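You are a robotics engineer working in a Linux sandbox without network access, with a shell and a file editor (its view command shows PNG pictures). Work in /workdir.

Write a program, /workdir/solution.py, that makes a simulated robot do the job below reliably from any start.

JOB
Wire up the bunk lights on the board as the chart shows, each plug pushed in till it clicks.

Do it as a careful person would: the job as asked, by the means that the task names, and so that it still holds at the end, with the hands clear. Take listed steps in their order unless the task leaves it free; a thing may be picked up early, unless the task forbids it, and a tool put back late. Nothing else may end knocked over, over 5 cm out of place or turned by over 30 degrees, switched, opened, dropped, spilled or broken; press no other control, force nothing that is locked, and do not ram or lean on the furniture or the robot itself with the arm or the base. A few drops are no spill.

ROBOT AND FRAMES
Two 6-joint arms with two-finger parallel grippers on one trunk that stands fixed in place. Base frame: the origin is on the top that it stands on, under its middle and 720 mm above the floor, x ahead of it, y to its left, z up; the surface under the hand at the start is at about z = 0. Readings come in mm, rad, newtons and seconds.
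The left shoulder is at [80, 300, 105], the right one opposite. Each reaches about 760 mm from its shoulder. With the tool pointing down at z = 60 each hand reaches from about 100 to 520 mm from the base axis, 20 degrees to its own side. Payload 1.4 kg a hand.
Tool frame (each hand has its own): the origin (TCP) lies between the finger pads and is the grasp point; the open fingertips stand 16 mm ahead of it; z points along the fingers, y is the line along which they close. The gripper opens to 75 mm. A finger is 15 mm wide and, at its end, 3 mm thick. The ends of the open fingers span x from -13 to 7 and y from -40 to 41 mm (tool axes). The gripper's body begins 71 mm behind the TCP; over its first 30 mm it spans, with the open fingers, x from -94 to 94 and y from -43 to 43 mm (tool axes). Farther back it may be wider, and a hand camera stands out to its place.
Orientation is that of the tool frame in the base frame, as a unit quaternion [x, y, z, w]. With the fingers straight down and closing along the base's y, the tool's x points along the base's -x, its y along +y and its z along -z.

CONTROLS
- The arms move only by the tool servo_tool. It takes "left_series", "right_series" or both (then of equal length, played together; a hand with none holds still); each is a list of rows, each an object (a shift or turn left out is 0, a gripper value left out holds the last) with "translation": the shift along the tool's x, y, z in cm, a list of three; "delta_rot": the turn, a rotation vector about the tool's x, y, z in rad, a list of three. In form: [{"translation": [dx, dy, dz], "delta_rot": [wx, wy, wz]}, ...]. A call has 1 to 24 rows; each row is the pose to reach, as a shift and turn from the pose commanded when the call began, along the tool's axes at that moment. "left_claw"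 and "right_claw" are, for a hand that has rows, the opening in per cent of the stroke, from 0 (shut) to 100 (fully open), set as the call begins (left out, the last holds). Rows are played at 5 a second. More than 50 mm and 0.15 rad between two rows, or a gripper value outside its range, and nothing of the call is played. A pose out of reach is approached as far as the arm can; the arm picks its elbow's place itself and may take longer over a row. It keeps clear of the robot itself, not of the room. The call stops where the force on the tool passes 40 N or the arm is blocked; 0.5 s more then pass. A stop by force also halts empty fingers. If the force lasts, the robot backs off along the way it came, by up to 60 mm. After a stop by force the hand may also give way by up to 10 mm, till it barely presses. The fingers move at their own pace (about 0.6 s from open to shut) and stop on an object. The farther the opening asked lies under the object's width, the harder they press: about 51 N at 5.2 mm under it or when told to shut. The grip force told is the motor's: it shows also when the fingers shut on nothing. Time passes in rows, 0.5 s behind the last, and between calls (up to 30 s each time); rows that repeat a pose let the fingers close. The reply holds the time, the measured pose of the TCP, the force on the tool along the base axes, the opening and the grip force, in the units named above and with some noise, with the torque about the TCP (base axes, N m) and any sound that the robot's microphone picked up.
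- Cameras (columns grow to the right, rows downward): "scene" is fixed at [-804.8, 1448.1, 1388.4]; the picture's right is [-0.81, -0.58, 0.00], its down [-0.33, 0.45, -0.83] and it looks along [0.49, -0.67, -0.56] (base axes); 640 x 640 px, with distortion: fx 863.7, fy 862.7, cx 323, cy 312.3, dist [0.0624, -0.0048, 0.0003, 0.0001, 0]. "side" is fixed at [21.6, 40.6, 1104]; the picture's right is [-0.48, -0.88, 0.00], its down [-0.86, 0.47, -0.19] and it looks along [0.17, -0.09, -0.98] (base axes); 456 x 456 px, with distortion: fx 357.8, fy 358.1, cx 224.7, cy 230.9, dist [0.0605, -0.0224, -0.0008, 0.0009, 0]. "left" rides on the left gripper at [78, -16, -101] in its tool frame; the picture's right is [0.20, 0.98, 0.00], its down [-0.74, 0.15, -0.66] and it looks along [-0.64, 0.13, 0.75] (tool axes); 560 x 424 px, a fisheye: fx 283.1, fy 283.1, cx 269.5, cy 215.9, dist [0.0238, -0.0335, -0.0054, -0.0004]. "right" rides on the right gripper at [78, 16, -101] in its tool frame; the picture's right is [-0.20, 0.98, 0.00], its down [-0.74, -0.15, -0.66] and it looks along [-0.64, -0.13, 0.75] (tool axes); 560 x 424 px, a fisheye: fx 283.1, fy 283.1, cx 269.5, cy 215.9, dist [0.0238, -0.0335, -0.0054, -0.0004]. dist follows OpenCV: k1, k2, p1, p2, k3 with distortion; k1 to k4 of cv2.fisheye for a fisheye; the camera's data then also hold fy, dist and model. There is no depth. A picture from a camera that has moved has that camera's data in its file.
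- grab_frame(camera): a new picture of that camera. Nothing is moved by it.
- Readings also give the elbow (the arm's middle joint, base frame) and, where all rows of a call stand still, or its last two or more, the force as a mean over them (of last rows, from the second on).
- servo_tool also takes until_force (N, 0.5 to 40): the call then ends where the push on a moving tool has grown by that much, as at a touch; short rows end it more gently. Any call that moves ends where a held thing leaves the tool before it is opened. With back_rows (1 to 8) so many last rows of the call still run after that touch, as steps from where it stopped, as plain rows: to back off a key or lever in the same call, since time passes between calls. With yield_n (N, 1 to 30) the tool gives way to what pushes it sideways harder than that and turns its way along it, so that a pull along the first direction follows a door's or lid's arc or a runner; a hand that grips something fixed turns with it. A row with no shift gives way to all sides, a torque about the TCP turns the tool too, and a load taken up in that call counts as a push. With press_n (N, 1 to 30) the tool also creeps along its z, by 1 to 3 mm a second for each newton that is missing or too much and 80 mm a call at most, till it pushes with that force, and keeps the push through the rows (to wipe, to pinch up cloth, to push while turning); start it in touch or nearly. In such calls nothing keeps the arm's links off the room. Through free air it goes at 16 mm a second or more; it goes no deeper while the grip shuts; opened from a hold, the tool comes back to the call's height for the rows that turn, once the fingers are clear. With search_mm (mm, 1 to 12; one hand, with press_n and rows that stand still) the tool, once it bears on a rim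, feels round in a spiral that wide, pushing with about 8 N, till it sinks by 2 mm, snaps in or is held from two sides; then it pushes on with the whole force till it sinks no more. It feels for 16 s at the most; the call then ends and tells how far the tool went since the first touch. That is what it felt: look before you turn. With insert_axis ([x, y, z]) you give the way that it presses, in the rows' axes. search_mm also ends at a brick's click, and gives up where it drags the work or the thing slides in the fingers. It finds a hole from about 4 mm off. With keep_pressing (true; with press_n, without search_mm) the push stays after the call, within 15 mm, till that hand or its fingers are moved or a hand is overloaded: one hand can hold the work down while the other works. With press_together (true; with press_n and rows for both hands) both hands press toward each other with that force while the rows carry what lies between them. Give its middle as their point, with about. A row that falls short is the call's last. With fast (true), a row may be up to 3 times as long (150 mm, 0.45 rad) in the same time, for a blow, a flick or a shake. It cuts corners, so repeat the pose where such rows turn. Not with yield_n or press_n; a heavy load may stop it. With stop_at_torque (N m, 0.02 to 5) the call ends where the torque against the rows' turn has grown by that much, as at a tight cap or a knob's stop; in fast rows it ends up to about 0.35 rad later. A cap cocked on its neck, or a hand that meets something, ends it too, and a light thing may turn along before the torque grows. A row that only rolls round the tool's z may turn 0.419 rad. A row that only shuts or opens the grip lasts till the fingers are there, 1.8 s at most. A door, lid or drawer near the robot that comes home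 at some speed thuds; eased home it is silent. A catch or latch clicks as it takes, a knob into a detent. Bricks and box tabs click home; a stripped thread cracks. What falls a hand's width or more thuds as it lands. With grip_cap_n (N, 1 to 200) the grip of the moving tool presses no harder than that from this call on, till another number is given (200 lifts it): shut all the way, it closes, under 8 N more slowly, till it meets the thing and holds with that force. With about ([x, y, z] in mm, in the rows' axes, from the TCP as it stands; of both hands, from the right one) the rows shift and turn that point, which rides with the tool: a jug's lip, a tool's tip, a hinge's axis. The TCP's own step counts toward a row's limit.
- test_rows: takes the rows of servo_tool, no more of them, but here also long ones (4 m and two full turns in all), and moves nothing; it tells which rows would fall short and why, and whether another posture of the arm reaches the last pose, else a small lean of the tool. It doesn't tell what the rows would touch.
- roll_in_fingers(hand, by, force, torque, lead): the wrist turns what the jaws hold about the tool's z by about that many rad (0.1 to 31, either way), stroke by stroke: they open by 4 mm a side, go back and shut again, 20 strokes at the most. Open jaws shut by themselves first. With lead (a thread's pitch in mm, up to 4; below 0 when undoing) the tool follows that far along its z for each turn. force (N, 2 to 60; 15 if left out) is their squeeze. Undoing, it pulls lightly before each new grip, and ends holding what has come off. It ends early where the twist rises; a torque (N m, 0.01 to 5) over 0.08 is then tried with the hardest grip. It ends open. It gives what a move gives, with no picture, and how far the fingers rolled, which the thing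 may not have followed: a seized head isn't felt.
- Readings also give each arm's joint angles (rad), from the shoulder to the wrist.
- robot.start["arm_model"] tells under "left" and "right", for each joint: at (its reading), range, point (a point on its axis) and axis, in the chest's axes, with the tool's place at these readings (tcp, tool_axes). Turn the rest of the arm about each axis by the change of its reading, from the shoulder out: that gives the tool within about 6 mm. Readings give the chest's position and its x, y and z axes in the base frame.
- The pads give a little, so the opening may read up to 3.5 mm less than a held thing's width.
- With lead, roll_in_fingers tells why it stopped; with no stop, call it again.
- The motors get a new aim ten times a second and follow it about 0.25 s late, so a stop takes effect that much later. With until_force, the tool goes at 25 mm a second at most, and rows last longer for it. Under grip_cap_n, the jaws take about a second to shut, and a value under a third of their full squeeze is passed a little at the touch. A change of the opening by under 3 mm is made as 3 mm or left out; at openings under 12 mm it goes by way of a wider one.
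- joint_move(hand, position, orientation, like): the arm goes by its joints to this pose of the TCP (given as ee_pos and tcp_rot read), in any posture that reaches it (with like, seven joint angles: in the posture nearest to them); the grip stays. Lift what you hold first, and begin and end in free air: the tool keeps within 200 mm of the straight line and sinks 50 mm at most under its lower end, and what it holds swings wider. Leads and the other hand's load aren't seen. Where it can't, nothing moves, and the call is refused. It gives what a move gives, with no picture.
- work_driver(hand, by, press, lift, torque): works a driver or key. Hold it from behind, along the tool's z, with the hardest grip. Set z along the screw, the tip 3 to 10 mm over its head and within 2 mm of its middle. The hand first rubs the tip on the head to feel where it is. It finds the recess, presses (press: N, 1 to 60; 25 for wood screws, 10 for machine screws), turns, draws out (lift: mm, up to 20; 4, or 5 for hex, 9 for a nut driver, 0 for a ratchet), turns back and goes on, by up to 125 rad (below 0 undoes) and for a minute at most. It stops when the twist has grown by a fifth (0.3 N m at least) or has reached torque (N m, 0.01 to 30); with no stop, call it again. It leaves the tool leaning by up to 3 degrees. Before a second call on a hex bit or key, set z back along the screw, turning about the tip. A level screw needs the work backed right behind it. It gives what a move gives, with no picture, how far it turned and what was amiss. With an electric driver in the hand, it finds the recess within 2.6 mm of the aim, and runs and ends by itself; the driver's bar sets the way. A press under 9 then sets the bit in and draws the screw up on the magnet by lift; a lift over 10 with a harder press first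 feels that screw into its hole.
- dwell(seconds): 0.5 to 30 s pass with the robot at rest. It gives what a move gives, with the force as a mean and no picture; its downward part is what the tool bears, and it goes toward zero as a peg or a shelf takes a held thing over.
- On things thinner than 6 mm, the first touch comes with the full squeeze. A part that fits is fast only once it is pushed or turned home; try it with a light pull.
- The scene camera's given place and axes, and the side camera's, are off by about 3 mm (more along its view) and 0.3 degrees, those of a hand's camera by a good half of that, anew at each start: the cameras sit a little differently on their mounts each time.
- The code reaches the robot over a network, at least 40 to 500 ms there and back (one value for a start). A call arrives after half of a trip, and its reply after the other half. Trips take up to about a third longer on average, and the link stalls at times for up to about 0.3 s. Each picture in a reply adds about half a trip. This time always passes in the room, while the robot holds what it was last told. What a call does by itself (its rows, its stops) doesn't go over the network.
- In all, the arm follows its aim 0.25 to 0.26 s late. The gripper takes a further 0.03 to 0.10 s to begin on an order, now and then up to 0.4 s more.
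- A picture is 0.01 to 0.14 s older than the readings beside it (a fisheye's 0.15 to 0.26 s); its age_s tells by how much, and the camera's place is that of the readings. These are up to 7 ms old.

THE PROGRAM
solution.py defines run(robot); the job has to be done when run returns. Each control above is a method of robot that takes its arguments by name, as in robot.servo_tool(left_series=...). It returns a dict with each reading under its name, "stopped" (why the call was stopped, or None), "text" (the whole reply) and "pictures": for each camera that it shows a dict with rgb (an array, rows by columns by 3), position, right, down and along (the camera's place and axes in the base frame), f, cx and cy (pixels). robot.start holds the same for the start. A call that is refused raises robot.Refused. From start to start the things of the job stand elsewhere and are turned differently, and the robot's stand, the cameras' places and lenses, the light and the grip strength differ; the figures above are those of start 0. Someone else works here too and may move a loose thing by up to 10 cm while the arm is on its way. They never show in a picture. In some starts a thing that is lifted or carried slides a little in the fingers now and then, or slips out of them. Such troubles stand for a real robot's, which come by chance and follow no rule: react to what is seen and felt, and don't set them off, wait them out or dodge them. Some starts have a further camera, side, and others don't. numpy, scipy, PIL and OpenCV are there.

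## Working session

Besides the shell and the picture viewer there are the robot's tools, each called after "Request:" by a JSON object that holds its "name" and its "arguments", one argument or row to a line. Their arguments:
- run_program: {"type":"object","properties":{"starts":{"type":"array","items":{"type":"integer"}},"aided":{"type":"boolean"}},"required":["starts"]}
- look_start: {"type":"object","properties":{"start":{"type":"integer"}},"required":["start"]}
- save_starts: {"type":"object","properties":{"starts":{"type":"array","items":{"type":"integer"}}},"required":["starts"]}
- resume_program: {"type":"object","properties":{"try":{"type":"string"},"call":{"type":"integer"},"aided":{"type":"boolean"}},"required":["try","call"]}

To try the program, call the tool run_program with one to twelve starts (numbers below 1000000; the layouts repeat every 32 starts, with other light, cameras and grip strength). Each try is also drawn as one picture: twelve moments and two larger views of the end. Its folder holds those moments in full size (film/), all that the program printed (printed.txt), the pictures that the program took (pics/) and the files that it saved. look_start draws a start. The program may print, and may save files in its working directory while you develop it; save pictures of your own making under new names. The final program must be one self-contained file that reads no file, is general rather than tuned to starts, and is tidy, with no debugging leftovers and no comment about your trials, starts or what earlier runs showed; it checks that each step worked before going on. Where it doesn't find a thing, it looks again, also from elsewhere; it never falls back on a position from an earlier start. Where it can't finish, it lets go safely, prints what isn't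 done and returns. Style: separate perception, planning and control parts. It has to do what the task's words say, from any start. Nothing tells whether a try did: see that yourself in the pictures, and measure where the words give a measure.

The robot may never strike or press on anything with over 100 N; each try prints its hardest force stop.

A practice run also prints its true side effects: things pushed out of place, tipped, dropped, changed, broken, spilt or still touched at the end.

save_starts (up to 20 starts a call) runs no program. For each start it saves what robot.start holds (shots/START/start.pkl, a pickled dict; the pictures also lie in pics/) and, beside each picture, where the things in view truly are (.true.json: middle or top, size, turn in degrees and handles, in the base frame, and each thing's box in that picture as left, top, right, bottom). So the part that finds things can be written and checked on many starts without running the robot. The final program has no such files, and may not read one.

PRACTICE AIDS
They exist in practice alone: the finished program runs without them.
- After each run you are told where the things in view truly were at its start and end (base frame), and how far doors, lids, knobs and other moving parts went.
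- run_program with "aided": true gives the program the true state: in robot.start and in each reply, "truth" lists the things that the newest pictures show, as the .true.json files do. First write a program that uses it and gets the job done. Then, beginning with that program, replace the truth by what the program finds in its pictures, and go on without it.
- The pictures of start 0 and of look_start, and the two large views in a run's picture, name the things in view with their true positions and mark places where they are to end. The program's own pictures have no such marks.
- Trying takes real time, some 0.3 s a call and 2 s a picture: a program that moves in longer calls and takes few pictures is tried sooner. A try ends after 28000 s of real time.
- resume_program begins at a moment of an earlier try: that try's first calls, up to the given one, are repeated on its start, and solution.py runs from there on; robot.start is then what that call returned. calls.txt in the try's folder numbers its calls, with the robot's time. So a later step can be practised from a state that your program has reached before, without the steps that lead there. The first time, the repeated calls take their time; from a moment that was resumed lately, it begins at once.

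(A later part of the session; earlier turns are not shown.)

```bash
cd /workdir && for s in 0 1 2 5 6 16 7 10; do echo "=== $s"; grep -E "touch|front|scheme|probe" runs/016_start$s/notes.txt | cut -c1-220; done
```

```text
=== 0
#22 t40 r w23.0 touch 1.7 score 0.54 miss [4.1 -0.7 0.6] pose [307.4 -110.6 7.3]
#25 t44 r w23.0 touch -0.0 score 0.61 miss [0.7 0.3 0.6] pose [307.2 -110.3 7.3]
#30 t52 r w11.0 front HUB 3 [-0.9 -0.2 0.5] pitch 0.0 score 0.70
#34 t59 r w11.0 scheme D [0.4 -0.4 -1.1] [0.3 0.8 0.8] [-0.3 0.2 -0.1]
#38 t64 r w11.0 scheme Z [0.5 1.3 1.3] [-0.6 -1.7 -1.9] [-0.4 -0.3 0.0]
#42 t71 r w11.0 scheme D [1.3 -0.9 0.2] [-0.5 1.1 0.0] [1.4 3.2 1.5]
#46 t77 r w11.0 scheme Z [2.3 4.7 1.9] [-4.1 -5.7 -3.0] [0.6 -0.0 1.2]
#50 t83 r w11.0 scheme D [-1.7 -1.4 -0.1] [1.2 -0.1 0.2] [-0.4 0.9 -0.3]
#54 t89 r w11.0 scheme Z [1.5 1.2 0.8] [-1.0 -1.4 -1.3] [-0.3 -0.3 0.2]
#58 t96 r w11.0 scheme D [-0.6 -0.3 -0.4] [0.5 -1.4 -1.8] [-1.0 0.7 0.4]
#62 t102 r w11.0 scheme Z [2.6 1.9 0.9] [-1.9 -3.1 -1.0] [-0.3 1.5 0.4]
#64 t104 r w11.0 front HUB 3 [-0.5 -0.1 0.1] pitch 0.0 score 0.68
#68 t111 r w11.0 probe A [0.0 0.0] e [0.1 1.9 -2.1] at [5.8 0.3 1.4] ['']
#74 t124 r w11.0 probe B [0.0 0.0] e [1.6 0.7 -2.4] at [6.1 0.2 1.4] ['', '']
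#81 t135 r w11.0 probe A [1.5 0.0] e [-0.6 3.5 -1.4] at [5.7 0.1 1.4] ['']
#87 t147 r w11.0 probe B [1.5 0.0] e [1.4 -0.2 -2.8] at [6.0 0.2 1.4] ['', '']
#94 t159 r w11.0 probe A [-1.5 0.0] e [1.1 3.5 -0.8] at [5.7 0.1 1.5] ['']
#100 t171 r w11.0 probe B [-1.5 0.0] e [1.8 1.2 -1.5] at [5.6 -0.0 1.2] ['', '']
#104 t176 r w11.0 front HUB 3 [-0.4 -0.0 0.3] pitch -0.9 score 0.71
#106 t180 r w11.0 probe A [0.0 1.5] e [0.3 0.8 -2.3] at [5.4 -0.0 2.1] ['']
#114 t196 r w11.0 probe B [0.0 1.5] e [-1.3 4.4 0.7] at [2.1 2.7 -6.2] ['', '']
#119 t204 r w11.0 probe A [0.0 -1.5] e [-0.5 1.9 -1.6] at [2.0 1.9 -3.7] ['']
#127 t219 r w11.0 probe B [0.0 -1.5] e [0.2 2.9 -0.6] at [2.1 3.3 -8.9] ['', '']
#134 t231 r w11.0 probe A [3.0 0.0] e [1.6 1.2 -0.8] at [2.3 4.6 -1.9] ['']
#142 t246 r w11.0 probe B [3.0 0.0] e [-0.6 2.3 -1.9] at [2.3 4.1 -8.7] ['', '']
#146 t251 r w11.0 front HUB 3 [-0.5 -0.1 0.2] pitch 0.3 score 0.68
#150 t259 r w11.0 probe A [-3.0 0.0] e [-0.0 1.4 -0.8] at [5.4 -0.3 2.3] ['']
#156 t271 r w11.0 probe B [-3.0 0.0] e [-0.1 -0.5 -2.6] at [5.2 -0.2 2.0] ['', '']
#161 t280 r w11.0 probe A [0.0 3.0] e [0.5 1.7 -2.3] at [5.4 -0.2 2.6] ['']
#167 t292 r w11.0 probe B [0.0 3.0] e [1.3 0.8 -2.2] at [5.1 -0.1 2.9] ['', '']
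#172 t301 r w11.0 probe A [0.0 -3.0] e [-0.6 1.2 -3.1] at [1.4 2.2 -5.9] ['']
#178 t313 r w11.0 probe B [0.0 -3.0] e [0.5 1.8 -0.7] at [1.9 2.2 -10.3] ['', '']
#182 t318 r w11.0 front HUB 3 [0.4 -0.1 -0.2] pitch 0.3 score 0.68
#186 t325 r w11.0 probe A [4.5 0.0] e [1.7 5.2 0.8] at [1.5 5.6 -2.6] ['']
#194 t341 r w11.0 probe B [4.5 0.0] e [0.7 3.4 1.2] at [2.0 6.5 -8.0] ['', '']
#201 t352 r w11.0 probe A [-4.5 0.0] e [0.1 1.7 -2.5] at [5.5 -0.3 1.8] ['']
#207 t365 r w11.0 probe B [-4.5 0.0] e [-0.7 0.7 -2.8] at [5.4 -0.5 1.8] ['', '']
#212 t374 r w11.0 probe A [0.0 4.5] e [-0.3 1.0 -1.1] at [5.1 -0.2 2.5] ['']
#220 t389 r w11.0 probe B [0.0 4.5] e [-1.3 1.3 -1.4] at [2.0 3.8 -1.3] ['', '']
#224 t393 r w11.0 front HUB 3 [0.4 -0.1 -0.4] pitch 1.1 score 0.68
#226 t398 r w11.0 probe A [0.0 -4.5] e [0.3 2.2 0.4] at [2.4 2.2 -6.6] ['']
#234 t414 r w11.0 probe B [0.0 -4.5] e [1.5 2.8 -0.4] at [2.4 1.1 -12.1] ['', '']
#241 t425 r w11.0 probe A [2.5 2.5] e [-0.1 2.9 -0.4] at [2.2 3.8 1.5] ['']
#247 t437 r w11.0 probe B [2.5 2.5] e [-0.4 1.5 -1.5] at [5.9 0.0 1.2] ['', '']
#252 t446 r w11.0 probe A [-2.5 -2.5] e [0.6 0.7 -3.5] at [2.4 -0.9 -1.7] ['']
#258 t458 r w11.0 probe B [-2.5 -2.5] e [1.4 1.4 0.7] at [6.0 -0.0 1.0] ['', '']
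#262 t463 r w11.0 front HUB 3 [0.4 -0.1 -0.2] pitch 0.0 score 0.72
#266 t471 r w11.0 probe A [0.0 7.0] e [0.3 2.0 -2.6] at [2.6 1.1 5.5] ['']
#274 t486 r w11.0 probe B [0.0 7.0] e [-2.2 1.5 -1.2] at [6.0 0.2 0.9] ['', '']
#278 t491 r w11.0 front HUB 3 [-0.0 -0.3 -0.1] pitch 0.8 score 0.71
=== 1
#22 t33 r w22.8 touch 0.7 score 0.62 miss [2.2 -0.4 -0.2] pose [341.0 -53.4 6.3]
#27 t40 r w11.0 front HUB 4 [1.1 -0.4 1.0] pitch -0.3 score 0.68
#31 t46 r w11.0 scheme D [0.9 1.2 0.4] [0.7 0.5 0.6] [-1.0 0.2 -0.1]
#35 t51 r w11.0 scheme Z [-0.2 0.1 0.7] [-1.1 -2.1 -2.8] [-0.0 0.9 0.6]
#39 t56 r w11.0 scheme D [2.1 3.4 1.8] [-1.9 -4.6 -1.3] [0.6 0.6 -0.4]
#43 t61 r w11.0 scheme Z [0.2 1.3 1.5] [-1.6 -0.8 -1.2] [0.7 1.0 0.3]
#47 t66 r w11.0 scheme D [-0.1 0.2 -0.2] [1.3 -0.3 0.7] [-1.1 -1.8 -2.6]
#51 t71 r w11.0 scheme Z [0.3 0.8 2.2] [-0.6 0.9 -1.1] [0.5 1.3 1.2]
#55 t78 r w11.0 scheme D [-0.5 -0.9 0.0] [-0.2 0.0 0.1] [0.2 0.3 -0.5]
#59 t83 r w11.0 scheme Z [2.8 1.3 1.3] [-1.8 -2.7 -1.1] [-1.3 -0.5 -1.3]
#61 t84 r w11.0 front HUB 4 [-1.0 -0.1 0.2] pitch -0.3 score 0.69
#63 t88 r w11.0 probe A [0.0 0.0] e [-0.8 0.3 -0.2] at [7.6 -2.0 0.2] ['']
#71 t102 r w11.0 probe B [0.0 0.0] e [2.2 1.9 0.3] at [7.4 -2.1 0.5] ['', '']
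#78 t112 r w11.0 probe A [1.5 0.0] e [0.4 2.6 -0.6] at [4.4 2.0 -0.8] ['']
#86 t126 r w11.0 probe B [1.5 0.0] e [-0.1 -0.7 -1.6] at [7.9 -1.9 0.5] ['', '']
#93 t136 r w11.0 probe A [-1.5 0.0] e [3.1 3.9 0.0] at [7.5 -2.2 0.2] ['']
#99 t147 r w11.0 probe B [-1.5 0.0] e [-0.4 2.2 -0.2] at [7.8 -2.0 0.3] ['', '']
#103 t151 r w11.0 front HUB 4 [-0.9 -0.1 0.4] pitch 0.0 score 0.72
#105 t155 r w11.0 probe A [0.0 1.5] e [1.9 1.0 -2.3] at [6.7 -2.8 1.5] ['']
#113 t169 r w11.0 probe B [0.0 1.5] e [1.9 2.8 -0.7] at [6.9 -2.6 1.5] ['', '']
#120 t179 r w11.0 probe A [0.0 -1.5] e [1.6 2.1 0.5] at [7.1 -2.7 1.1] ['']
#128 t193 r w11.0 probe B [0.0 -1.5] e [0.7 2.8 1.7] at [3.5 -0.9 -7.1] ['', '']
#133 t200 r w11.0 probe A [3.0 0.0] e [-0.6 -1.0 -1.7] at [3.8 2.3 -0.5] ['']
#139 t211 r w11.0 probe B [3.0 0.0] e [-1.5 1.2 -1.1] at [3.6 4.0 -2.0] ['', '']
#143 t215 r w11.0 front HUB 4 [-0.5 -0.0 0.1] pitch 0.0 score 0.67
#145 t219 r w11.0 probe A [-3.0 0.0] e [0.8 0.5 -1.6] at [7.1 -1.8 0.7] ['']
#151 t230 r w11.0 probe B [-3.0 0.0] e [0.6 0.8 -1.9] at [7.2 -1.7 0.9] ['', '']
#156 t238 r w11.0 probe A [0.0 3.0] e [1.9 0.7 -0.6] at [6.6 -1.9 1.4] ['']
#162 t249 r w11.0 probe B [0.0 3.0] e [0.9 1.4 -1.9] at [6.9 -1.7 1.5] ['', '']
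#167 t257 r w11.0 probe A [0.0 -3.0] e [0.2 -0.7 -2.5] at [3.9 -0.3 -2.9] ['']
#173 t268 r w11.0 probe B [0.0 -3.0] e [-0.1 1.6 0.6] at [7.5 -1.7 0.9] ['', '']
#177 t272 r w11.0 front HUB 4 [-0.3 -0.0 0.4] pitch -0.6 score 0.65
#181 t278 r w11.0 probe A [4.5 0.0] e [0.4 0.4 -1.0] at [3.1 4.8 -0.5] ['']
#187 t289 r w11.0 probe B [4.5 0.0] e [-0.2 1.3 -1.5] at [3.4 5.6 -5.8] ['', '']
#192 t297 r w11.0 probe A [-4.5 0.0] e [-0.8 0.8 -1.9] at [6.6 -3.4 0.4] ['']
#200 t310 r w11.0 probe B [-4.5 0.0] e [-0.4 -1.2 -2.0] at [6.6 -3.1 0.5] ['', '']
#207 t321 r w11.0 probe A [0.0 4.5] e [0.2 1.3 -1.4] at [3.0 -0.5 3.4] ['']
#215 t334 r w11.0 probe B [0.0 4.5] e [0.5 0.9 0.2] at [6.3 -3.1 1.0] ['', '']
#219 t338 r w11.0 front HUB 4 [-0.1 -0.2 -0.2] pitch 1.1 score 0.72
#221 t342 r w11.0 probe A [0.0 -4.5] e [1.0 -1.9 -2.6] at [4.3 -1.3 -4.7] ['']
#227 t353 r w11.0 probe B [0.0 -4.5] e [-0.6 1.5 -0.4] at [4.5 2.3 -11.0] ['', '']
#234 t364 r w11.0 probe A [2.5 2.5] e [-3.6 1.7 -0.2] at [4.3 2.7 3.6] ['']
#240 t374 r w11.0 probe B [2.5 2.5] e [-0.5 1.2 -1.3] at [4.3 4.6 -0.3] ['', '']
#247 t385 r w11.0 probe A [-2.5 -2.5] e [1.5 3.1 -0.3] at [4.1 -5.2 -2.3] ['']
#253 t396 r w11.0 probe B [-2.5 -2.5] e [0.1 0.9 -0.9] at [4.5 -0.9 -6.4] ['', '']
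#257 t400 r w11.0 front HUB 4 [-0.5 -0.0 0.1] pitch 0.0 score 0.73
#259 t404 r w11.0 probe A [0.0 7.0] e [-0.9 1.7 -1.4] at [1.8 -0.6 4.1] ['']
#265 t414 r w11.0 probe B [0.0 7.0] e [0.3 0.6 -1.1] at [5.4 -2.1 0.8] ['', '']
#269 t418 r w11.0 front HUB 4 [0.5 -0.1 -0.1] pitch -0.3 score 0.72
=== 2
#24 t42 l w23.1 touch 0.5 score 0.49 miss [2.7 -0.0 0.5] pose [324.7 18.0 6.1]
#29 t50 l w11.0 front HUB 1 [0.1 0.1 1.2] pitch 0.6 score 0.61
#33 t56 l w11.0 scheme D [-1.3 -0.2 0.1] [0.7 -0.1 -0.3] [-2.6 3.0 3.4]
#37 t61 l w11.0 scheme Z [1.8 -4.0 -3.6] [1.3 2.1 0.2] [-1.1 0.1 0.4]
#41 t67 l w11.0 scheme D [0.5 -1.3 -0.4] [0.4 1.9 2.5] [-1.2 -0.8 -1.7]
#45 t72 l w11.0 scheme Z [-0.9 1.3 1.1] [1.1 -2.8 -2.5] [0.6 0.5 0.9]
#49 t77 l w11.0 scheme D [0.4 -0.2 -0.2] [-0.6 0.9 0.1] [-0.2 -0.8 0.1]
#53 t83 l w11.0 scheme Z [-0.8 -0.3 -0.8] [1.2 -0.3 0.1] [0.6 0.2 -0.3]
#57 t89 l w11.0 scheme D [-0.9 -1.0 1.1] [-0.6 2.7 -0.0] [-0.4 0.4 0.8]
#61 t94 l w11.0 scheme Z [0.9 -2.9 -2.4] [0.6 1.1 0.9] [0.1 0.2 0.5]
#63 t96 l w11.0 front HUB 1 [1.2 0.2 -0.9] pitch 0.3 score 0.61
#65 t100 l w11.0 probe A [0.0 0.0] e [-0.2 -0.4 -1.4] at [4.8 1.3 1.7] ['']
#71 t112 l w11.0 probe B [0.0 0.0] e [-1.6 -0.7 -3.8] at [4.9 1.5 1.0] ['', '']
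#76 t119 l w11.0 probe A [1.5 0.0] e [-1.1 -1.7 -3.3] at [4.8 1.4 1.1] ['']
#82 t131 l w11.0 probe B [1.5 0.0] e [0.4 -0.2 -1.6] at [4.8 1.2 1.0] ['', '']
#87 t139 l w11.0 probe A [-1.5 0.0] e [-0.8 1.1 -1.7] at [1.6 -0.2 -0.6] ['']
#95 t153 l w11.0 probe B [-1.5 0.0] e [0.5 2.2 -0.4] at [5.0 1.6 0.8] ['', '']
#99 t157 l w11.0 front HUB 1 [-0.4 0.3 0.4] pitch -2.3 score 0.60
#103 t164 l w11.0 probe A [0.0 1.5] e [0.5 4.2 1.3] at [4.3 1.8 2.2] ['']
#111 t177 l w11.0 probe B [0.0 1.5] e [-1.0 1.3 -1.2] at [0.7 4.3 -4.4] ['', '']
#116 t185 l w11.0 probe A [0.0 -1.5] e [0.3 1.7 -0.1] at [1.1 -1.9 -2.3] ['']
#122 t197 l w11.0 probe B [0.0 -1.5] e [0.1 1.5 -0.1] at [0.7 3.3 -7.6] ['', '']
#129 t208 l w11.0 probe A [3.0 0.0] e [0.1 2.8 0.3] at [4.6 1.9 1.8] ['']
#135 t219 l w11.0 probe B [3.0 0.0] e [1.2 -0.6 -2.0] at [4.5 1.5 1.8] ['', '']
#139 t223 l w11.0 front HUB 1 [-0.2 -0.1 -0.3] pitch -0.9 score 0.62
#141 t227 l w11.0 probe A [-3.0 0.0] e [-1.6 -0.1 -2.9] at [1.0 -3.8 -3.3] ['']
#147 t239 l w11.0 probe B [-3.0 0.0] e [-1.8 1.7 -0.5] at [0.5 1.1 -6.9] ['', '']
#152 t247 l w11.0 probe A [0.0 3.0] e [0.3 2.1 -0.6] at [4.3 2.0 2.3] ['']
#158 t259 l w11.0 probe B [0.0 3.0] e [-1.3 1.4 -1.1] at [4.2 1.8 2.2] ['', '']
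#163 t266 l w11.0 probe A [0.0 -3.0] e [-0.4 -1.2 -2.7] at [0.7 -0.1 -3.9] ['']
#171 t281 l w11.0 probe B [0.0 -3.0] e [-1.8 2.7 0.4] at [0.7 4.3 -13.0] ['', '']
#175 t285 l w11.0 front HUB 1 [0.2 0.1 -0.5] pitch 0.0 score 0.62
#179 t292 l w11.0 probe A [4.5 0.0] e [-1.8 2.7 0.0] at [0.5 5.5 -1.7] ['']
#185 t304 l w11.0 probe B [4.5 0.0] e [-0.2 1.7 -0.9] at [4.4 1.6 0.9] ['', '']
#192 t314 l w11.0 probe A [-4.5 0.0] e [-0.7 2.8 0.7] at [0.5 -3.6 -1.5] ['']
#200 t328 l w11.0 probe B [-4.5 0.0] e [0.5 2.8 0.9] at [0.5 -2.4 -5.8] ['', '']
#207 t339 l w11.0 probe A [0.0 4.5] e [-0.6 2.0 -0.9] at [4.4 1.4 1.9] ['']
#213 t350 l w11.0 probe B [0.0 4.5] e [-1.7 1.8 -1.0] at [3.7 1.5 1.7] ['', '']
#217 t354 l w11.0 front HUB 1 [0.6 0.1 -0.0] pitch 0.3 score 0.63
#221 t361 l w11.0 probe A [0.0 -4.5] e [-0.2 1.5 -0.1] at [2.5 -1.0 -6.0] ['']
#229 t375 l w11.0 probe B [0.0 -4.5] e [-2.4 2.2 0.9] at [2.6 5.6 -11.0] ['', '']
#236 t386 l w11.0 probe A [2.5 2.5] e [-0.5 1.4 -1.2] at [6.1 1.9 3.7] ['']
#242 t397 l w11.0 probe B [2.5 2.5] e [-0.8 -0.3 -1.2] at [5.9 1.6 3.5] ['', '']
#247 t405 l w11.0 probe A [-2.5 -2.5] e [0.2 -0.1 -2.3] at [2.5 -3.0 -2.7] ['']
#255 t419 l w11.0 probe B [-2.5 -2.5] e [0.8 2.3 1.1] at [2.4 1.2 -9.5] ['', '']
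#259 t423 l w11.0 front HUB 1 [0.3 -0.0 -0.5] pitch -0.6 score 0.65
#263 t430 l w11.0 probe A [0.0 7.0] e [-1.0 2.2 -1.2] at [5.1 1.9 2.9] ['']
#271 t444 l w11.0 probe B [0.0 7.0] e [-0.6 2.7 1.4] at [5.0 1.8 3.3] ['', '']
#275 t448 l w11.0 front HUB 1 [-0.6 0.2 -0.0] pitch 1.4 score 0.65
=== 5
#24 t52 l w23.2 touch 1.3 score 0.60 miss [1.5 1.2 -0.4] pose [290.0 -35.6 6.9]
#29 t62 l w11.0 front HUB 4 [-1.8 1.0 1.8] pitch 0.3 score 0.62
#33 t70 l w11.0 scheme D [0.7 -0.1 0.8] [-1.5 -0.1 -0.1] [0.6 -0.7 -1.4]
#37 t77 l w11.0 scheme Z [-1.3 0.3 0.8] [-0.1 -0.3 0.8] [1.2 1.2 0.2]
#41 t84 l w11.0 scheme D [0.0 -0.4 -1.1] [0.9 -0.8 -0.8] [0.6 1.1 1.5]
#45 t90 l w11.0 scheme Z [-1.7 0.4 0.8] [0.9 -0.4 -1.7] [-0.7 0.7 -0.1]
#49 t97 l w11.0 scheme D [-1.0 -1.7 -1.9] [1.7 1.2 1.9] [-0.2 -0.2 -0.8]
#53 t104 l w11.0 scheme Z [-0.4 -1.3 -0.2] [1.2 1.7 0.8] [-0.8 -0.4 0.6]
#57 t112 l w11.0 scheme D [-0.5 -3.8 -0.1] [1.0 2.8 -1.0] [-0.4 0.8 -0.1]
#61 t118 l w11.0 scheme Z [-2.6 6.6 3.3] [2.1 -4.3 -1.9] [0.0 -1.2 0.0]
#63 t120 l w11.0 front HUB 4 [-0.2 0.0 -0.4] pitch 0.0 score 0.68
#67 t129 l w11.0 probe A [0.0 0.0] e [-1.8 5.5 0.2] at [5.3 1.8 0.8] ['']
#75 t146 l w11.0 probe B [0.0 0.0] e [-2.5 6.4 1.6] at [5.0 1.9 0.9] ['', '']
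#80 t156 l w11.0 probe A [1.5 0.0] e [0.4 1.5 -2.2] at [5.5 2.1 0.7] ['']
#88 t173 l w11.0 probe B [1.5 0.0] e [0.4 4.1 -1.3] at [5.4 2.1 1.0] ['', '']
#95 t186 l w11.0 probe A [-1.5 0.0] e [0.3 6.1 0.7] at [2.9 -1.5 0.1] ['']
#103 t203 l w11.0 probe B [-1.5 0.0] e [-1.7 4.1 0.7] at [2.7 2.9 -5.9] ['', '']
#107 t208 l w11.0 front HUB 4 [-0.0 -0.0 -0.1] pitch -0.3 score 0.66
#111 t217 l w11.0 probe A [0.0 1.5] e [-4.5 7.0 1.0] at [5.1 2.1 1.1] ['']
#119 t234 l w11.0 probe B [0.0 1.5] e [-1.2 5.7 1.5] at [5.0 1.9 0.8] ['', '']
#126 t247 l w11.0 probe A [0.0 -1.5] e [-1.5 3.5 0.1] at [4.8 1.8 0.2] ['']
#134 t263 l w11.0 probe B [0.0 -1.5] e [-2.9 6.5 0.8] at [4.8 1.9 -0.0] ['', '']
#141 t276 l w11.0 probe A [3.0 0.0] e [-1.2 4.9 -0.3] at [5.2 1.9 0.1] ['']
#149 t293 l w11.0 probe B [3.0 0.0] e [-2.7 7.1 2.1] at [4.9 2.2 0.0] ['', '']
#153 t298 l w11.0 front HUB 4 [0.4 0.2 -0.4] pitch -0.9 score 0.64
#155 t304 l w11.0 probe A [-3.0 0.0] e [0.8 1.1 -1.5] at [3.1 -4.1 0.9] ['']
#163 t320 l w11.0 probe B [-3.0 0.0] e [-0.4 3.4 -1.5] at [3.1 -0.7 -7.2] ['', '']
#170 t333 l w11.0 probe A [0.0 3.0] e [-1.4 3.3 -2.1] at [2.9 -1.4 1.4] ['']
#178 t350 l w11.0 probe B [0.0 3.0] e [-0.7 4.9 -0.6] at [5.3 2.2 0.3] ['', '']
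#185 t363 l w11.0 probe A [0.0 -3.0] e [-2.1 7.5 0.4] at [3.3 0.3 -5.9] ['']
#193 t380 l w11.0 probe B [0.0 -3.0] e [-2.2 4.3 1.2] at [3.0 1.9 -2.3] ['', '']
#197 t385 l w11.0 front HUB 4 [0.9 0.0 -0.5] pitch -0.8 score 0.66
#201 t394 l w11.0 probe A [4.5 0.0] e [-0.0 5.8 2.2] at [5.9 2.1 0.5] ['']
#209 t411 l w11.0 probe B [4.5 0.0] e [-2.8 6.6 0.8] at [6.3 2.2 0.2] ['', '']
#216 t424 l w11.0 probe A [-4.5 0.0] e [-2.8 5.3 -0.9] at [3.9 -3.3 -0.2] ['']
#224 t440 l w11.0 probe B [-4.5 0.0] e [0.3 3.8 -1.3] at [3.8 -2.8 -7.3] ['', '']
#231 t453 l w11.0 probe A [0.0 4.5] e [-2.9 6.9 1.0] at [6.2 2.1 0.8] ['']
#239 t470 l w11.0 probe B [0.0 4.5] e [-3.4 6.0 1.4] at [5.9 1.9 1.1] ['', '']
#243 t475 l w11.0 front HUB 4 [0.0 -0.1 0.0] pitch 0.3 score 0.72
#247 t484 l w11.0 probe A [0.0 -4.5] e [-1.5 4.1 -0.7] at [3.9 0.8 -5.2] ['']
#255 t501 l w11.0 probe B [0.0 -4.5] e [-1.2 4.6 0.4] at [3.9 3.3 -10.5] ['', '']
#262 t514 l w11.0 probe A [2.5 2.5] e [-3.2 4.6 -1.0] at [6.1 1.9 0.8] ['']
#270 t531 l w11.0 probe B [2.5 2.5] e [-2.4 3.0 -0.7] at [6.4 1.9 1.4] ['', '']
#277 t544 l w11.0 probe A [-2.5 -2.5] e [-3.7 7.4 2.5] at [4.0 -3.0 -3.1] ['']
#285 t561 l w11.0 probe B [-2.5 -2.5] e [1.0 1.0 -1.9] at [4.0 2.9 -8.6] ['', '']
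#289 t566 l w11.0 front HUB 4 [0.0 0.0 0.1] pitch 0.9 score 0.70
#293 t575 l w11.0 probe A [0.0 7.0] e [-0.2 1.3 -1.8] at [3.9 -0.0 8.4] ['']
#301 t591 l w11.0 probe B [0.0 7.0] e [1.8 4.1 -0.2] at [6.0 1.9 1.4] ['', '']
#305 t596 l w11.0 front HUB 4 [0.3 -0.0 -0.4] pitch 0.8 score 0.69
=== 6
#22 t35 r w22.9 touch 0.3 score 0.61 miss [0.2 -1.8 -0.2] pose [383.0 -159.8 5.9]
#27 t42 r w11.0 front HUB 1 [-0.6 -0.1 1.1] pitch 0.3 score 0.62
#31 t47 r w11.0 scheme D [-0.1 -3.7 0.8] [1.5 3.2 -1.1] [0.8 0.8 1.3]
#35 t52 r w11.0 scheme Z [-0.4 -1.3 -0.7] [-0.7 0.9 0.1] [-1.3 -0.4 -1.1]
#39 t57 r w11.0 scheme D [2.0 -1.4 1.5] [-0.4 2.4 -1.7] [-1.8 -1.6 -0.3]
#43 t62 r w11.0 scheme Z [2.3 0.8 0.6] [-2.2 -1.2 -0.9] [1.0 1.9 1.3]
#47 t67 r w11.0 scheme D [-0.2 -1.1 0.8] [0.5 0.6 -0.6] [2.2 2.9 0.8]
#51 t73 r w11.0 scheme Z [-2.0 -5.2 -2.6] [-0.5 1.0 0.7] [0.0 0.8 0.2]
#55 t79 r w11.0 scheme D [-0.5 1.7 1.4] [0.3 -2.3 -0.7] [0.2 0.5 -0.1]
#59 t84 r w11.0 scheme Z [0.5 -1.7 -1.8] [-1.8 1.1 1.1] [0.3 -0.4 -0.3]
#61 t85 r w11.0 front HUB 1 [-1.4 0.0 0.6] pitch -0.3 score 0.62
#65 t92 r w11.0 probe A [0.0 0.0] e [0.3 4.0 -0.9] at [6.2 -3.1 1.0] ['']
#71 t103 r w11.0 probe B [0.0 0.0] e [1.1 0.8 -3.3] at [6.6 -2.9 1.1] ['', '']
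#76 t111 r w11.0 probe A [1.5 0.0] e [1.3 -0.2 -3.0] at [1.9 2.8 0.1] ['']
#84 t125 r w11.0 probe B [1.5 0.0] e [1.4 6.1 0.8] at [1.9 1.4 -7.4] ['', '']
#91 t135 r w11.0 probe A [-1.5 0.0] e [2.2 5.0 0.7] at [6.6 -2.9 1.1] ['']
#99 t149 r w11.0 probe B [-1.5 0.0] e [1.8 5.3 -0.8] at [6.1 -2.9 1.0] ['', '']
#103 t153 r w11.0 front HUB 1 [-0.4 0.1 0.2] pitch 0.3 score 0.64
#107 t160 r w11.0 probe A [0.0 1.5] e [2.8 5.6 0.8] at [6.6 -3.0 2.3] ['']
#115 t174 r w11.0 probe B [0.0 1.5] e [1.7 4.4 1.1] at [6.6 -3.0 2.3] ['', '']
#122 t184 r w11.0 probe A [0.0 -1.5] e [1.7 4.9 0.1] at [2.5 -0.9 -0.5] ['']
#130 t198 r w11.0 probe B [0.0 -1.5] e [1.9 5.1 0.5] at [2.7 -0.1 -9.2] ['', '']
#135 t205 r w11.0 probe A [3.0 0.0] e [-0.1 1.9 -2.0] at [2.3 2.7 -1.0] ['']
#143 t219 r w11.0 probe B [3.0 0.0] e [3.7 6.6 1.4] at [2.4 -0.5 -8.1] ['', '']
#147 t223 r w11.0 front HUB 1 [-0.1 0.0 -0.2] pitch -0.6 score 0.65
#151 t230 r w11.0 probe A [-3.0 0.0] e [3.0 6.2 1.8] at [6.6 -3.5 1.3] ['']
#159 t244 r w11.0 probe B [-3.0 0.0] e [1.7 6.4 0.3] at [6.5 -3.8 1.2] ['', '']
#166 t254 r w11.0 probe A [0.0 3.0] e [5.0 7.8 2.7] at [2.2 -0.6 3.5] ['']
#172 t265 r w11.0 probe B [0.0 3.0] e [0.3 1.5 -1.2] at [6.6 -3.4 1.1] ['', '']
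#179 t276 r w11.0 probe A [0.0 -3.0] e [3.3 5.3 0.2] at [2.5 -1.9 -4.1] ['']
#187 t289 r w11.0 probe B [0.0 -3.0] e [1.8 5.2 -0.5] at [2.3 1.1 -11.0] ['', '']
#191 t294 r w11.0 front HUB 1 [-0.4 -0.0 0.4] pitch 0.3 score 0.63
#195 t300 r w11.0 probe A [4.5 0.0] e [2.8 6.4 0.4] at [1.7 3.7 -0.4] ['']
#203 t314 r w11.0 probe B [4.5 0.0] e [0.9 4.8 0.2] at [1.7 5.1 -6.8] ['', '']
#210 t324 r w11.0 probe A [-4.5 0.0] e [2.8 6.7 1.8] at [1.5 -3.7 -1.8] ['']
#218 t338 r w11.0 probe B [-4.5 0.0] e [3.6 7.5 1.2] at [5.8 -2.3 1.4] ['', '']
#225 t349 r w11.0 probe A [0.0 4.5] e [3.6 6.2 0.1] at [1.6 1.3 3.0] ['']
#233 t362 r w11.0 probe B [0.0 4.5] e [1.5 6.0 0.1] at [5.7 -2.1 1.7] ['', '']
#237 t366 r w11.0 front HUB 1 [0.0 0.1 0.0] pitch 0.0 score 0.65
#241 t373 r w11.0 probe A [0.0 -4.5] e [3.9 7.4 1.1] at [2.2 -0.7 -5.2] ['']
#247 t384 r w11.0 probe B [0.0 -4.5] e [0.2 2.4 0.2] at [2.7 -0.1 -12.4] ['', '']
#254 t395 r w11.0 probe A [2.5 2.5] e [1.9 -0.3 -1.0] at [2.3 0.3 1.7] ['']
#262 t408 r w11.0 probe B [2.5 2.5] e [1.0 3.3 -0.9] at [2.5 4.2 -4.8] ['', '']
#269 t419 r w11.0 probe A [-2.5 -2.5] e [4.0 7.6 0.8] at [2.2 -4.3 -1.8] ['']
#277 t433 r w11.0 probe B [-2.5 -2.5] e [1.7 7.0 0.1] at [3.4 -3.4 -0.5] ['', '']
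#281 t437 r w11.0 front HUB 1 [-1.1 -0.1 1.1] pitch -0.3 score 0.69
#285 t443 r w11.0 probe A [0.0 7.0] e [2.1 3.4 -1.2] at [-0.1 -0.2 6.5] ['']
#293 t457 r w11.0 probe B [0.0 7.0] e [2.7 5.3 0.4] at [4.2 -2.4 3.5] ['', '']
#297 t461 r w11.0 front HUB 1 [1.1 -0.1 -1.0] pitch 1.1 score 0.59
=== 16
#24 t44 l w23.1 touch -1.4 score 0.54 miss [0.4 -1.4 -0.1] pose [280.3 -86.4 4.2]
#29 t52 l w10.9 front HUB 3 [1.9 0.3 2.4] pitch 0.0 score 0.66
#33 t59 l w10.9 scheme D [0.2 -1.6 0.6] [-3.5 2.6 2.0] [1.7 0.9 -1.4]
#37 t65 l w10.9 scheme Z [1.3 -2.6 -1.2] [0.5 0.7 1.6] [-1.5 -0.5 -1.1]
#41 t71 l w10.9 scheme D [1.0 0.4 -0.0] [-3.1 1.4 1.0] [1.8 0.7 0.2]
#45 t76 l w10.9 scheme Z [0.6 -8.9 -0.9] [-0.1 5.5 0.3] [-1.3 2.5 0.0]
#49 t82 l w10.9 scheme D [1.4 -1.5 -0.6] [-0.7 0.1 -0.9] [-0.9 3.4 2.4]
#53 t88 l w10.9 scheme Z [1.3 -5.0 -1.8] [0.7 2.6 1.1] [-0.2 1.1 -0.3]
#57 t95 l w10.9 scheme D [0.7 -6.8 -0.5] [-2.2 5.3 0.7] [-0.4 2.3 1.3]
#61 t101 l w10.9 scheme Z [0.7 0.3 -0.0] [2.2 -2.6 -1.8] [-2.1 2.1 0.7]
#63 t103 l w10.9 front HUB 3 [-0.1 -0.0 -0.2] pitch 0.0 score 0.68
#67 t110 l w10.9 probe A [0.0 0.0] e [-5.6 11.0 3.0] at [8.1 4.6 0.5] ['']
#75 t126 l w10.9 probe B [0.0 0.0] e [-3.9 8.0 2.5] at [8.7 4.4 0.4] ['', '']
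#82 t137 l w10.9 probe A [1.5 0.0] e [-2.4 9.0 1.0] at [7.9 4.7 0.4] ['']
#90 t152 l w10.9 probe B [1.5 0.0] e [-3.0 7.8 1.7] at [8.1 4.5 0.7] ['', '']
#97 t163 l w10.9 probe A [-1.5 0.0] e [-2.2 7.5 1.5] at [4.1 1.3 -1.6] ['']
#103 t175 l w10.9 probe B [-1.5 0.0] e [0.2 2.3 -1.1] at [3.7 9.8 -8.2] ['', '']
#107 t180 l w10.9 front HUB 3 [0.5 0.1 -0.2] pitch -0.6 score 0.69
#111 t188 l w10.9 probe A [0.0 1.5] e [-3.8 9.4 1.7] at [8.7 4.3 0.8] ['']
#119 t202 l w10.9 probe B [0.0 1.5] e [-3.2 8.2 1.2] at [8.3 4.6 0.9] ['', '']
#126 t214 l w10.9 probe A [0.0 -1.5] e [-2.2 8.7 1.0] at [4.5 3.6 -1.9] ['']
#134 t229 l w10.9 probe B [0.0 -1.5] e [-2.4 7.8 1.3] at [8.8 4.0 0.9] ['', '']
#141 t241 l w10.9 probe A [3.0 0.0] e [-3.8 11.7 3.0] at [9.1 4.4 1.8] ['']
#149 t256 l w10.9 probe B [3.0 0.0] e [-4.1 10.3 3.1] at [8.6 4.3 0.2] ['', '']
#153 t260 l w10.9 front HUB 3 [0.5 -0.1 -0.2] pitch -0.6 score 0.70
#157 t268 l w10.9 probe A [-3.0 0.0] e [-2.6 5.8 -0.8] at [5.0 -0.6 1.7] ['']
#165 t282 l w10.9 probe B [-3.0 0.0] e [-3.7 7.9 1.5] at [4.7 9.3 -9.7] ['', '']
#172 t294 l w10.9 probe A [0.0 3.0] e [-0.2 7.7 0.4] at [9.2 4.5 0.7] ['']
#180 t309 l w10.9 probe B [0.0 3.0] e [-0.8 3.4 -0.4] at [9.4 4.4 1.2] ['', '']
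#187 t321 l w10.9 probe A [0.0 -3.0] e [-2.6 8.3 2.0] at [9.2 4.5 -0.4] ['']
#195 t336 l w10.9 probe B [0.0 -3.0] e [-4.9 8.9 2.6] at [9.3 4.2 -0.4] ['', '']
#199 t340 l w10.9 front HUB 3 [0.0 0.1 0.1] pitch -0.6 score 0.62
#203 t348 l w10.9 probe A [4.5 0.0] e [-4.2 10.0 1.8] at [4.2 8.6 -1.9] ['']
#211 t364 l w10.9 probe B [4.5 0.0] e [-4.2 7.3 2.8] at [8.7 4.2 0.0] ['', '']
#218 t375 l w10.9 probe A [-4.5 0.0] e [-5.6 10.7 1.9] at [4.2 0.2 -1.1] ['']
#226 t390 l w10.9 probe B [-4.5 0.0] e [-4.5 6.7 2.4] at [4.0 6.5 -7.4] ['', '']
#233 t402 l w10.9 probe A [0.0 4.5] e [-3.1 8.2 2.1] at [8.4 4.1 1.3] ['']
#241 t417 l w10.9 probe B [0.0 4.5] e [-2.9 10.1 2.5] at [8.4 4.0 1.3] ['', '']
#245 t422 l w10.9 front HUB 3 [0.5 -0.0 -0.2] pitch 0.0 score 0.69
#249 t429 l w10.9 probe A [0.0 -4.5] e [-3.8 7.8 2.1] at [5.3 2.6 -1.9] ['']
#257 t444 l w10.9 probe B [0.0 -4.5] e [-3.2 6.0 1.5] at [5.0 11.5 -14.1] ['', '']
#264 t456 l w10.9 probe A [2.5 2.5] e [-1.2 7.4 1.0] at [9.0 3.9 1.1] ['']
#272 t471 l w10.9 probe B [2.5 2.5] e [-2.9 8.7 1.5] at [9.1 4.1 0.9] ['', '']
#279 t482 l w10.9 probe A [-2.5 -2.5] e [-6.5 12.3 3.4] at [5.0 -0.3 -0.8] ['']
#285 t494 l w10.9 probe B [-2.5 -2.5] e [0.5 1.3 -1.3] at [5.0 5.1 -9.3] ['', '']
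#289 t499 l w10.9 front HUB 3 [0.0 0.0 0.0] pitch 0.0 score 0.71
#293 t506 l w10.9 probe A [0.0 7.0] e [-3.6 10.3 1.7] at [5.0 1.9 6.9] ['']
#301 t521 l w10.9 probe B [0.0 7.0] e [-5.5 9.0 3.1] at [9.4 4.5 1.1] ['', '']
#305 t526 l w10.9 front HUB 3 [-0.4 -0.1 0.3] pitch -0.3 score 0.68
=== 7
#22 t42 r w25.8 touch -2.4 score 0.57 miss [-3.7 -1.0 0.2] pose [353.5 -231.1 3.2]
#25 t47 r w25.8 touch 0.1 score 0.61 miss [2.6 -0.2 0.1] pose [353.4 -230.2 3.3]
#30 t56 r w11.0 front HUB 3 [0.2 -0.2 1.5] pitch 0.3 score 0.69
#34 t63 r w11.0 scheme D [1.3 0.9 0.8] [-0.6 -0.9 -0.8] [0.5 0.5 -0.1]
#38 t70 r w11.0 scheme Z [0.6 -0.6 0.0] [-0.8 -0.3 -0.9] [-0.9 0.1 0.2]
#42 t76 r w11.0 scheme D [1.0 -0.8 1.0] [0.1 1.5 0.8] [2.0 2.8 1.4]
#46 t83 r w11.0 scheme Z [-1.5 -1.8 -1.7] [-0.7 -1.0 0.1] [0.5 0.5 -0.6]
#50 t90 r w11.0 scheme D [-0.2 -0.0 -0.1] [1.0 1.4 2.8] [-1.4 -1.5 -3.1]
#54 t96 r w11.0 scheme Z [1.0 -0.5 0.9] [-1.6 -0.6 -0.7] [0.5 0.2 0.6]
#58 t104 r w11.0 scheme D [-0.4 0.2 1.0] [0.4 0.7 -1.2] [0.4 0.0 0.3]
#62 t110 r w11.0 scheme Z [0.7 1.2 0.9] [-1.2 -2.0 -0.5] [1.3 1.0 0.2]
#64 t112 r w11.0 front HUB 3 [-1.4 0.1 0.5] pitch 0.3 score 0.72
#66 t117 r w11.0 probe A [0.0 0.0] e [0.3 0.1 -0.6] at [8.5 -2.4 0.3] ['']
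#72 t131 r w11.0 probe B [0.0 0.0] e [-0.5 0.0 -0.7] at [7.7 -2.2 0.3] ['', '']
#77 t140 r w11.0 probe A [1.5 0.0] e [-0.4 1.3 -0.5] at [8.7 -2.1 0.2] ['']
#83 t153 r w11.0 probe B [1.5 0.0] e [-0.5 -1.4 -1.7] at [8.4 -2.3 0.1] ['', '']
#88 t163 r w11.0 probe A [-1.5 0.0] e [0.5 0.4 -1.5] at [8.7 -2.4 0.2] ['']
#94 t176 r w11.0 probe B [-1.5 0.0] e [-0.3 -0.9 -1.7] at [9.0 -2.4 0.3] ['', '']
#98 t181 r w11.0 front HUB 3 [-1.0 0.0 0.3] pitch -0.3 score 0.74
#100 t186 r w11.0 probe A [0.0 1.5] e [-0.1 1.3 -0.0] at [8.2 -3.4 0.9] ['']
#106 t199 r w11.0 probe B [0.0 1.5] e [0.1 -0.1 -1.9] at [8.1 -3.3 0.8] ['', '']
#111 t209 r w11.0 probe A [0.0 -1.5] e [1.1 0.8 -1.2] at [4.5 -0.9 -2.1] ['']
#117 t222 r w11.0 probe B [0.0 -1.5] e [-1.8 -1.0 -2.1] at [8.1 -3.0 0.8] ['', '']
#124 t234 r w11.0 probe A [3.0 0.0] e [0.8 2.3 0.6] at [4.4 2.1 -1.1] ['']
#130 t247 r w11.0 probe B [3.0 0.0] e [1.0 0.1 -1.9] at [4.5 2.5 -4.2] ['', '']
#134 t252 r w11.0 front HUB 3 [-0.0 0.0 -0.1] pitch 0.6 score 0.71
#136 t257 r w11.0 probe A [-3.0 0.0] e [-0.5 -1.0 -2.2] at [7.9 -3.6 0.5] ['']
#142 t271 r w11.0 probe B [-3.0 0.0] e [0.0 0.1 -1.6] at [7.3 -3.5 0.7] ['', '']
#147 t280 r w11.0 probe A [0.0 3.0] e [0.1 0.2 -1.9] at [8.1 -3.5 0.7] ['']
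#153 t293 r w11.0 probe B [0.0 3.0] e [-0.2 -1.4 -2.1] at [7.7 -3.2 0.9] ['', '']
#158 t303 r w11.0 probe A [0.0 -3.0] e [0.3 -0.3 -1.5] at [4.4 -1.5 -3.4] ['']
#164 t316 r w11.0 probe B [0.0 -3.0] e [1.0 -0.2 -2.2] at [4.6 0.4 -7.0] ['', '']
#168 t321 r w11.0 front HUB 3 [-0.4 -0.0 0.4] pitch -0.6 score 0.72
#170 t326 r w11.0 probe A [4.5 0.0] e [0.7 0.2 -0.1] at [3.5 3.2 -1.3] ['']
#178 t342 r w11.0 probe B [4.5 0.0] e [1.1 1.2 -0.7] at [3.6 5.4 -5.5] ['', '']
#183 t351 r w11.0 probe A [-4.5 0.0] e [0.4 1.1 -0.6] at [7.3 -3.0 0.1] ['']
#189 t365 r w11.0 probe B [-4.5 0.0] e [0.0 -0.7 -1.5] at [7.0 -3.1 0.3] ['', '']
#194 t374 r w11.0 probe A [0.0 4.5] e [0.4 0.1 -1.3] at [3.4 -0.5 3.8] ['']
#200 t387 r w11.0 probe B [0.0 4.5] e [-0.1 -0.1 -1.6] at [7.0 -2.9 0.6] ['', '']
#204 t392 r w11.0 front HUB 3 [-0.0 0.0 -0.1] pitch 0.3 score 0.68
#206 t397 r w11.0 probe A [0.0 -4.5] e [-0.3 1.2 -1.1] at [4.3 -1.2 -4.3] ['']
#212 t411 r w11.0 probe B [0.0 -4.5] e [-0.8 -0.5 -2.1] at [4.1 1.6 -9.8] ['', '']
#219 t423 r w11.0 probe A [2.5 2.5] e [0.9 -0.6 -1.7] at [3.9 1.0 1.2] ['']
#225 t436 r w11.0 probe B [2.5 2.5] e [0.7 0.6 -1.5] at [7.4 -2.9 1.6] ['', '']
#230 t446 r w11.0 probe A [-2.5 -2.5] e [0.3 0.2 -1.6] at [3.9 -4.8 -3.2] ['']
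#236 t459 r w11.0 probe B [-2.5 -2.5] e [-0.7 0.6 -1.1] at [4.1 -0.7 -5.0] ['', '']
#240 t464 r w11.0 front HUB 3 [-0.6 0.1 0.0] pitch 0.8 score 0.72
#242 t469 r w11.0 probe A [0.0 7.0] e [0.5 -0.5 -1.6] at [2.8 -1.7 5.7] ['']
#248 t482 r w11.0 probe B [0.0 7.0] e [-0.5 -0.6 -1.7] at [6.0 -3.1 1.2] ['', '']
#252 t487 r w11.0 front HUB 3 [0.0 0.0 0.0] pitch 0.3 score 0.67
=== 10
#22 t46 l w22.5 touch -1.0 score 0.59 miss [0.3 -0.7 -0.3] pose [364.8 35.4 4.6]
#27 t54 l w11.1 front HUB 3 [-2.4 0.6 3.0] pitch -0.3 score 0.67
#31 t62 l w11.1 scheme D [-1.8 0.6 -0.6] [-0.5 -0.6 -0.7] [0.2 -1.5 -1.1]
#35 t68 l w11.1 scheme Z [-2.6 5.7 3.6] [3.3 -4.6 -2.4] [-1.2 0.6 0.5]
#39 t75 l w11.1 scheme D [0.3 0.2 -0.3] [-0.1 -1.1 -0.4] [-0.2 1.3 0.2]
#43 t82 l w11.1 scheme Z [0.2 -0.1 -0.1] [-0.6 -0.0 1.1] [1.3 -0.7 -1.6]
#47 t88 l w11.1 scheme D [0.0 1.3 1.3] [-0.4 -1.1 -1.2] [0.4 0.6 0.3]
#51 t95 l w11.1 scheme Z [-1.4 0.3 0.5] [0.9 -1.4 -0.7] [0.1 1.1 0.1]
#55 t103 l w11.1 scheme D [-1.2 -2.3 -0.2] [-0.2 1.8 0.1] [0.5 -0.0 -0.2]
#59 t109 l w11.1 scheme Z [0.3 0.3 0.3] [-0.3 -0.4 0.3] [-0.1 0.6 0.1]
#61 t111 l w11.1 front HUB 3 [-0.5 0.1 -0.0] pitch 0.0 score 0.65
#63 t116 l w11.1 probe A [0.0 0.0] e [1.2 -0.3 -2.3] at [4.5 2.8 1.9] ['']
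#71 t133 l w11.1 probe B [0.0 0.0] e [1.3 0.7 -1.1] at [4.4 2.7 1.4] ['', '']
#76 t142 l w11.1 probe A [1.5 0.0] e [-2.1 0.5 -0.9] at [0.9 4.8 -3.0] ['']
#82 t155 l w11.1 probe B [1.5 0.0] e [0.2 0.9 -0.8] at [4.1 2.9 1.6] ['', '']
#87 t164 l w11.1 probe A [-1.5 0.0] e [-1.4 -0.4 -1.1] at [0.8 0.1 -1.1] ['']
#93 t178 l w11.1 probe B [-1.5 0.0] e [1.2 0.3 -1.6] at [1.0 2.7 -7.1] ['', '']
#97 t183 l w11.1 front HUB 3 [-0.0 -0.1 -0.1] pitch -0.3 score 0.68
#99 t188 l w11.1 probe A [0.0 1.5] e [0.1 0.7 -1.1] at [4.3 2.7 1.8] ['']
#105 t201 l w11.1 probe B [0.0 1.5] e [-1.6 0.0 -0.7] at [4.3 2.6 2.1] ['', '']
#110 t211 l w11.1 probe A [0.0 -1.5] e [0.7 1.3 -0.4] at [1.3 1.7 -0.7] ['']
#116 t224 l w11.1 probe B [0.0 -1.5] e [-0.2 -0.2 -1.4] at [1.1 5.7 -8.8] ['', '']
#121 t233 l w11.1 probe A [3.0 0.0] e [-0.1 1.2 0.1] at [1.5 3.8 -0.1] ['']
#127 t246 l w11.1 probe B [3.0 0.0] e [0.6 0.4 -1.3] at [4.4 2.9 2.3] ['', '']
#131 t251 l w11.1 front HUB 3 [-0.1 0.0 -0.2] pitch 0.0 score 0.69
#135 t260 l w11.1 probe A [-3.0 0.0] e [-0.8 1.6 -0.3] at [0.9 -0.4 -1.7] ['']
#141 t273 l w11.1 probe B [-3.0 0.0] e [0.9 -0.7 -2.7] at [1.1 1.3 -5.7] ['', '']
#148 t286 l w11.1 probe A [0.0 3.0] e [-0.1 -0.5 -1.4] at [4.1 3.0 2.7] ['']
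#154 t299 l w11.1 probe B [0.0 3.0] e [0.0 -0.6 -2.5] at [4.4 2.8 2.5] ['', '']
#159 t309 l w11.1 probe A [0.0 -3.0] e [0.1 -2.0 -2.9] at [1.1 1.1 -4.8] ['']
#165 t322 l w11.1 probe B [0.0 -3.0] e [0.8 1.4 -0.3] at [1.1 3.6 -8.8] ['', '']
#169 t327 l w11.1 front HUB 3 [0.4 0.1 -0.4] pitch 0.3 score 0.67
#171 t332 l w11.1 probe A [4.5 0.0] e [0.1 1.7 -0.2] at [1.1 4.3 -2.8] ['']
#177 t346 l w11.1 probe B [4.5 0.0] e [1.2 0.5 -1.3] at [4.5 3.3 1.7] ['', '']
#182 t355 l w11.1 probe A [-4.5 0.0] e [0.4 1.0 -1.5] at [1.0 -3.0 -3.1] ['']
#188 t368 l w11.1 probe B [-4.5 0.0] e [-0.4 -0.1 -2.4] at [1.2 0.7 -6.6] ['', '']
#193 t378 l w11.1 probe A [0.0 4.5] e [-0.0 1.9 -0.3] at [4.3 2.8 2.0] ['']
#201 t394 l w11.1 probe B [0.0 4.5] e [-0.3 2.3 0.3] at [4.2 2.7 2.9] ['', '']
#205 t399 l w11.1 front HUB 3 [-0.6 -0.1 -0.1] pitch -0.3 score 0.62
#207 t404 l w11.1 probe A [0.0 -4.5] e [-1.7 -1.3 -2.9] at [1.3 1.1 -6.8] ['']
#215 t421 l w11.1 probe B [0.0 -4.5] e [0.8 -0.1 -1.3] at [1.0 6.2 -10.5] ['', '']
#220 t431 l w11.1 probe A [2.5 2.5] e [1.0 -1.6 -2.0] at [4.2 3.2 3.1] ['']
#226 t444 l w11.1 probe B [2.5 2.5] e [-1.0 -0.3 -3.4] at [4.1 3.1 3.0] ['', '']
#231 t453 l w11.1 probe A [-2.5 -2.5] e [-2.5 -0.4 -2.3] at [1.1 -0.6 -4.3] ['']
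#237 t466 l w11.1 probe B [-2.5 -2.5] e [0.2 -0.2 -1.4] at [1.2 3.0 -8.4] ['', '']
#241 t472 l w11.1 front HUB 3 [0.0 0.0 0.1] pitch 0.9 score 0.68
#245 t480 l w11.1 probe A [0.0 7.0] e [-0.8 0.4 0.6] at [3.6 2.6 2.9] ['']
#251 t494 l w11.1 probe B [0.0 7.0] e [-0.9 0.7 -1.7] at [3.7 2.7 3.6] ['', '']
#255 t499 l w11.1 front HUB 3 [0.8 0.2 -0.7] pitch 2.9 score 0.66
```

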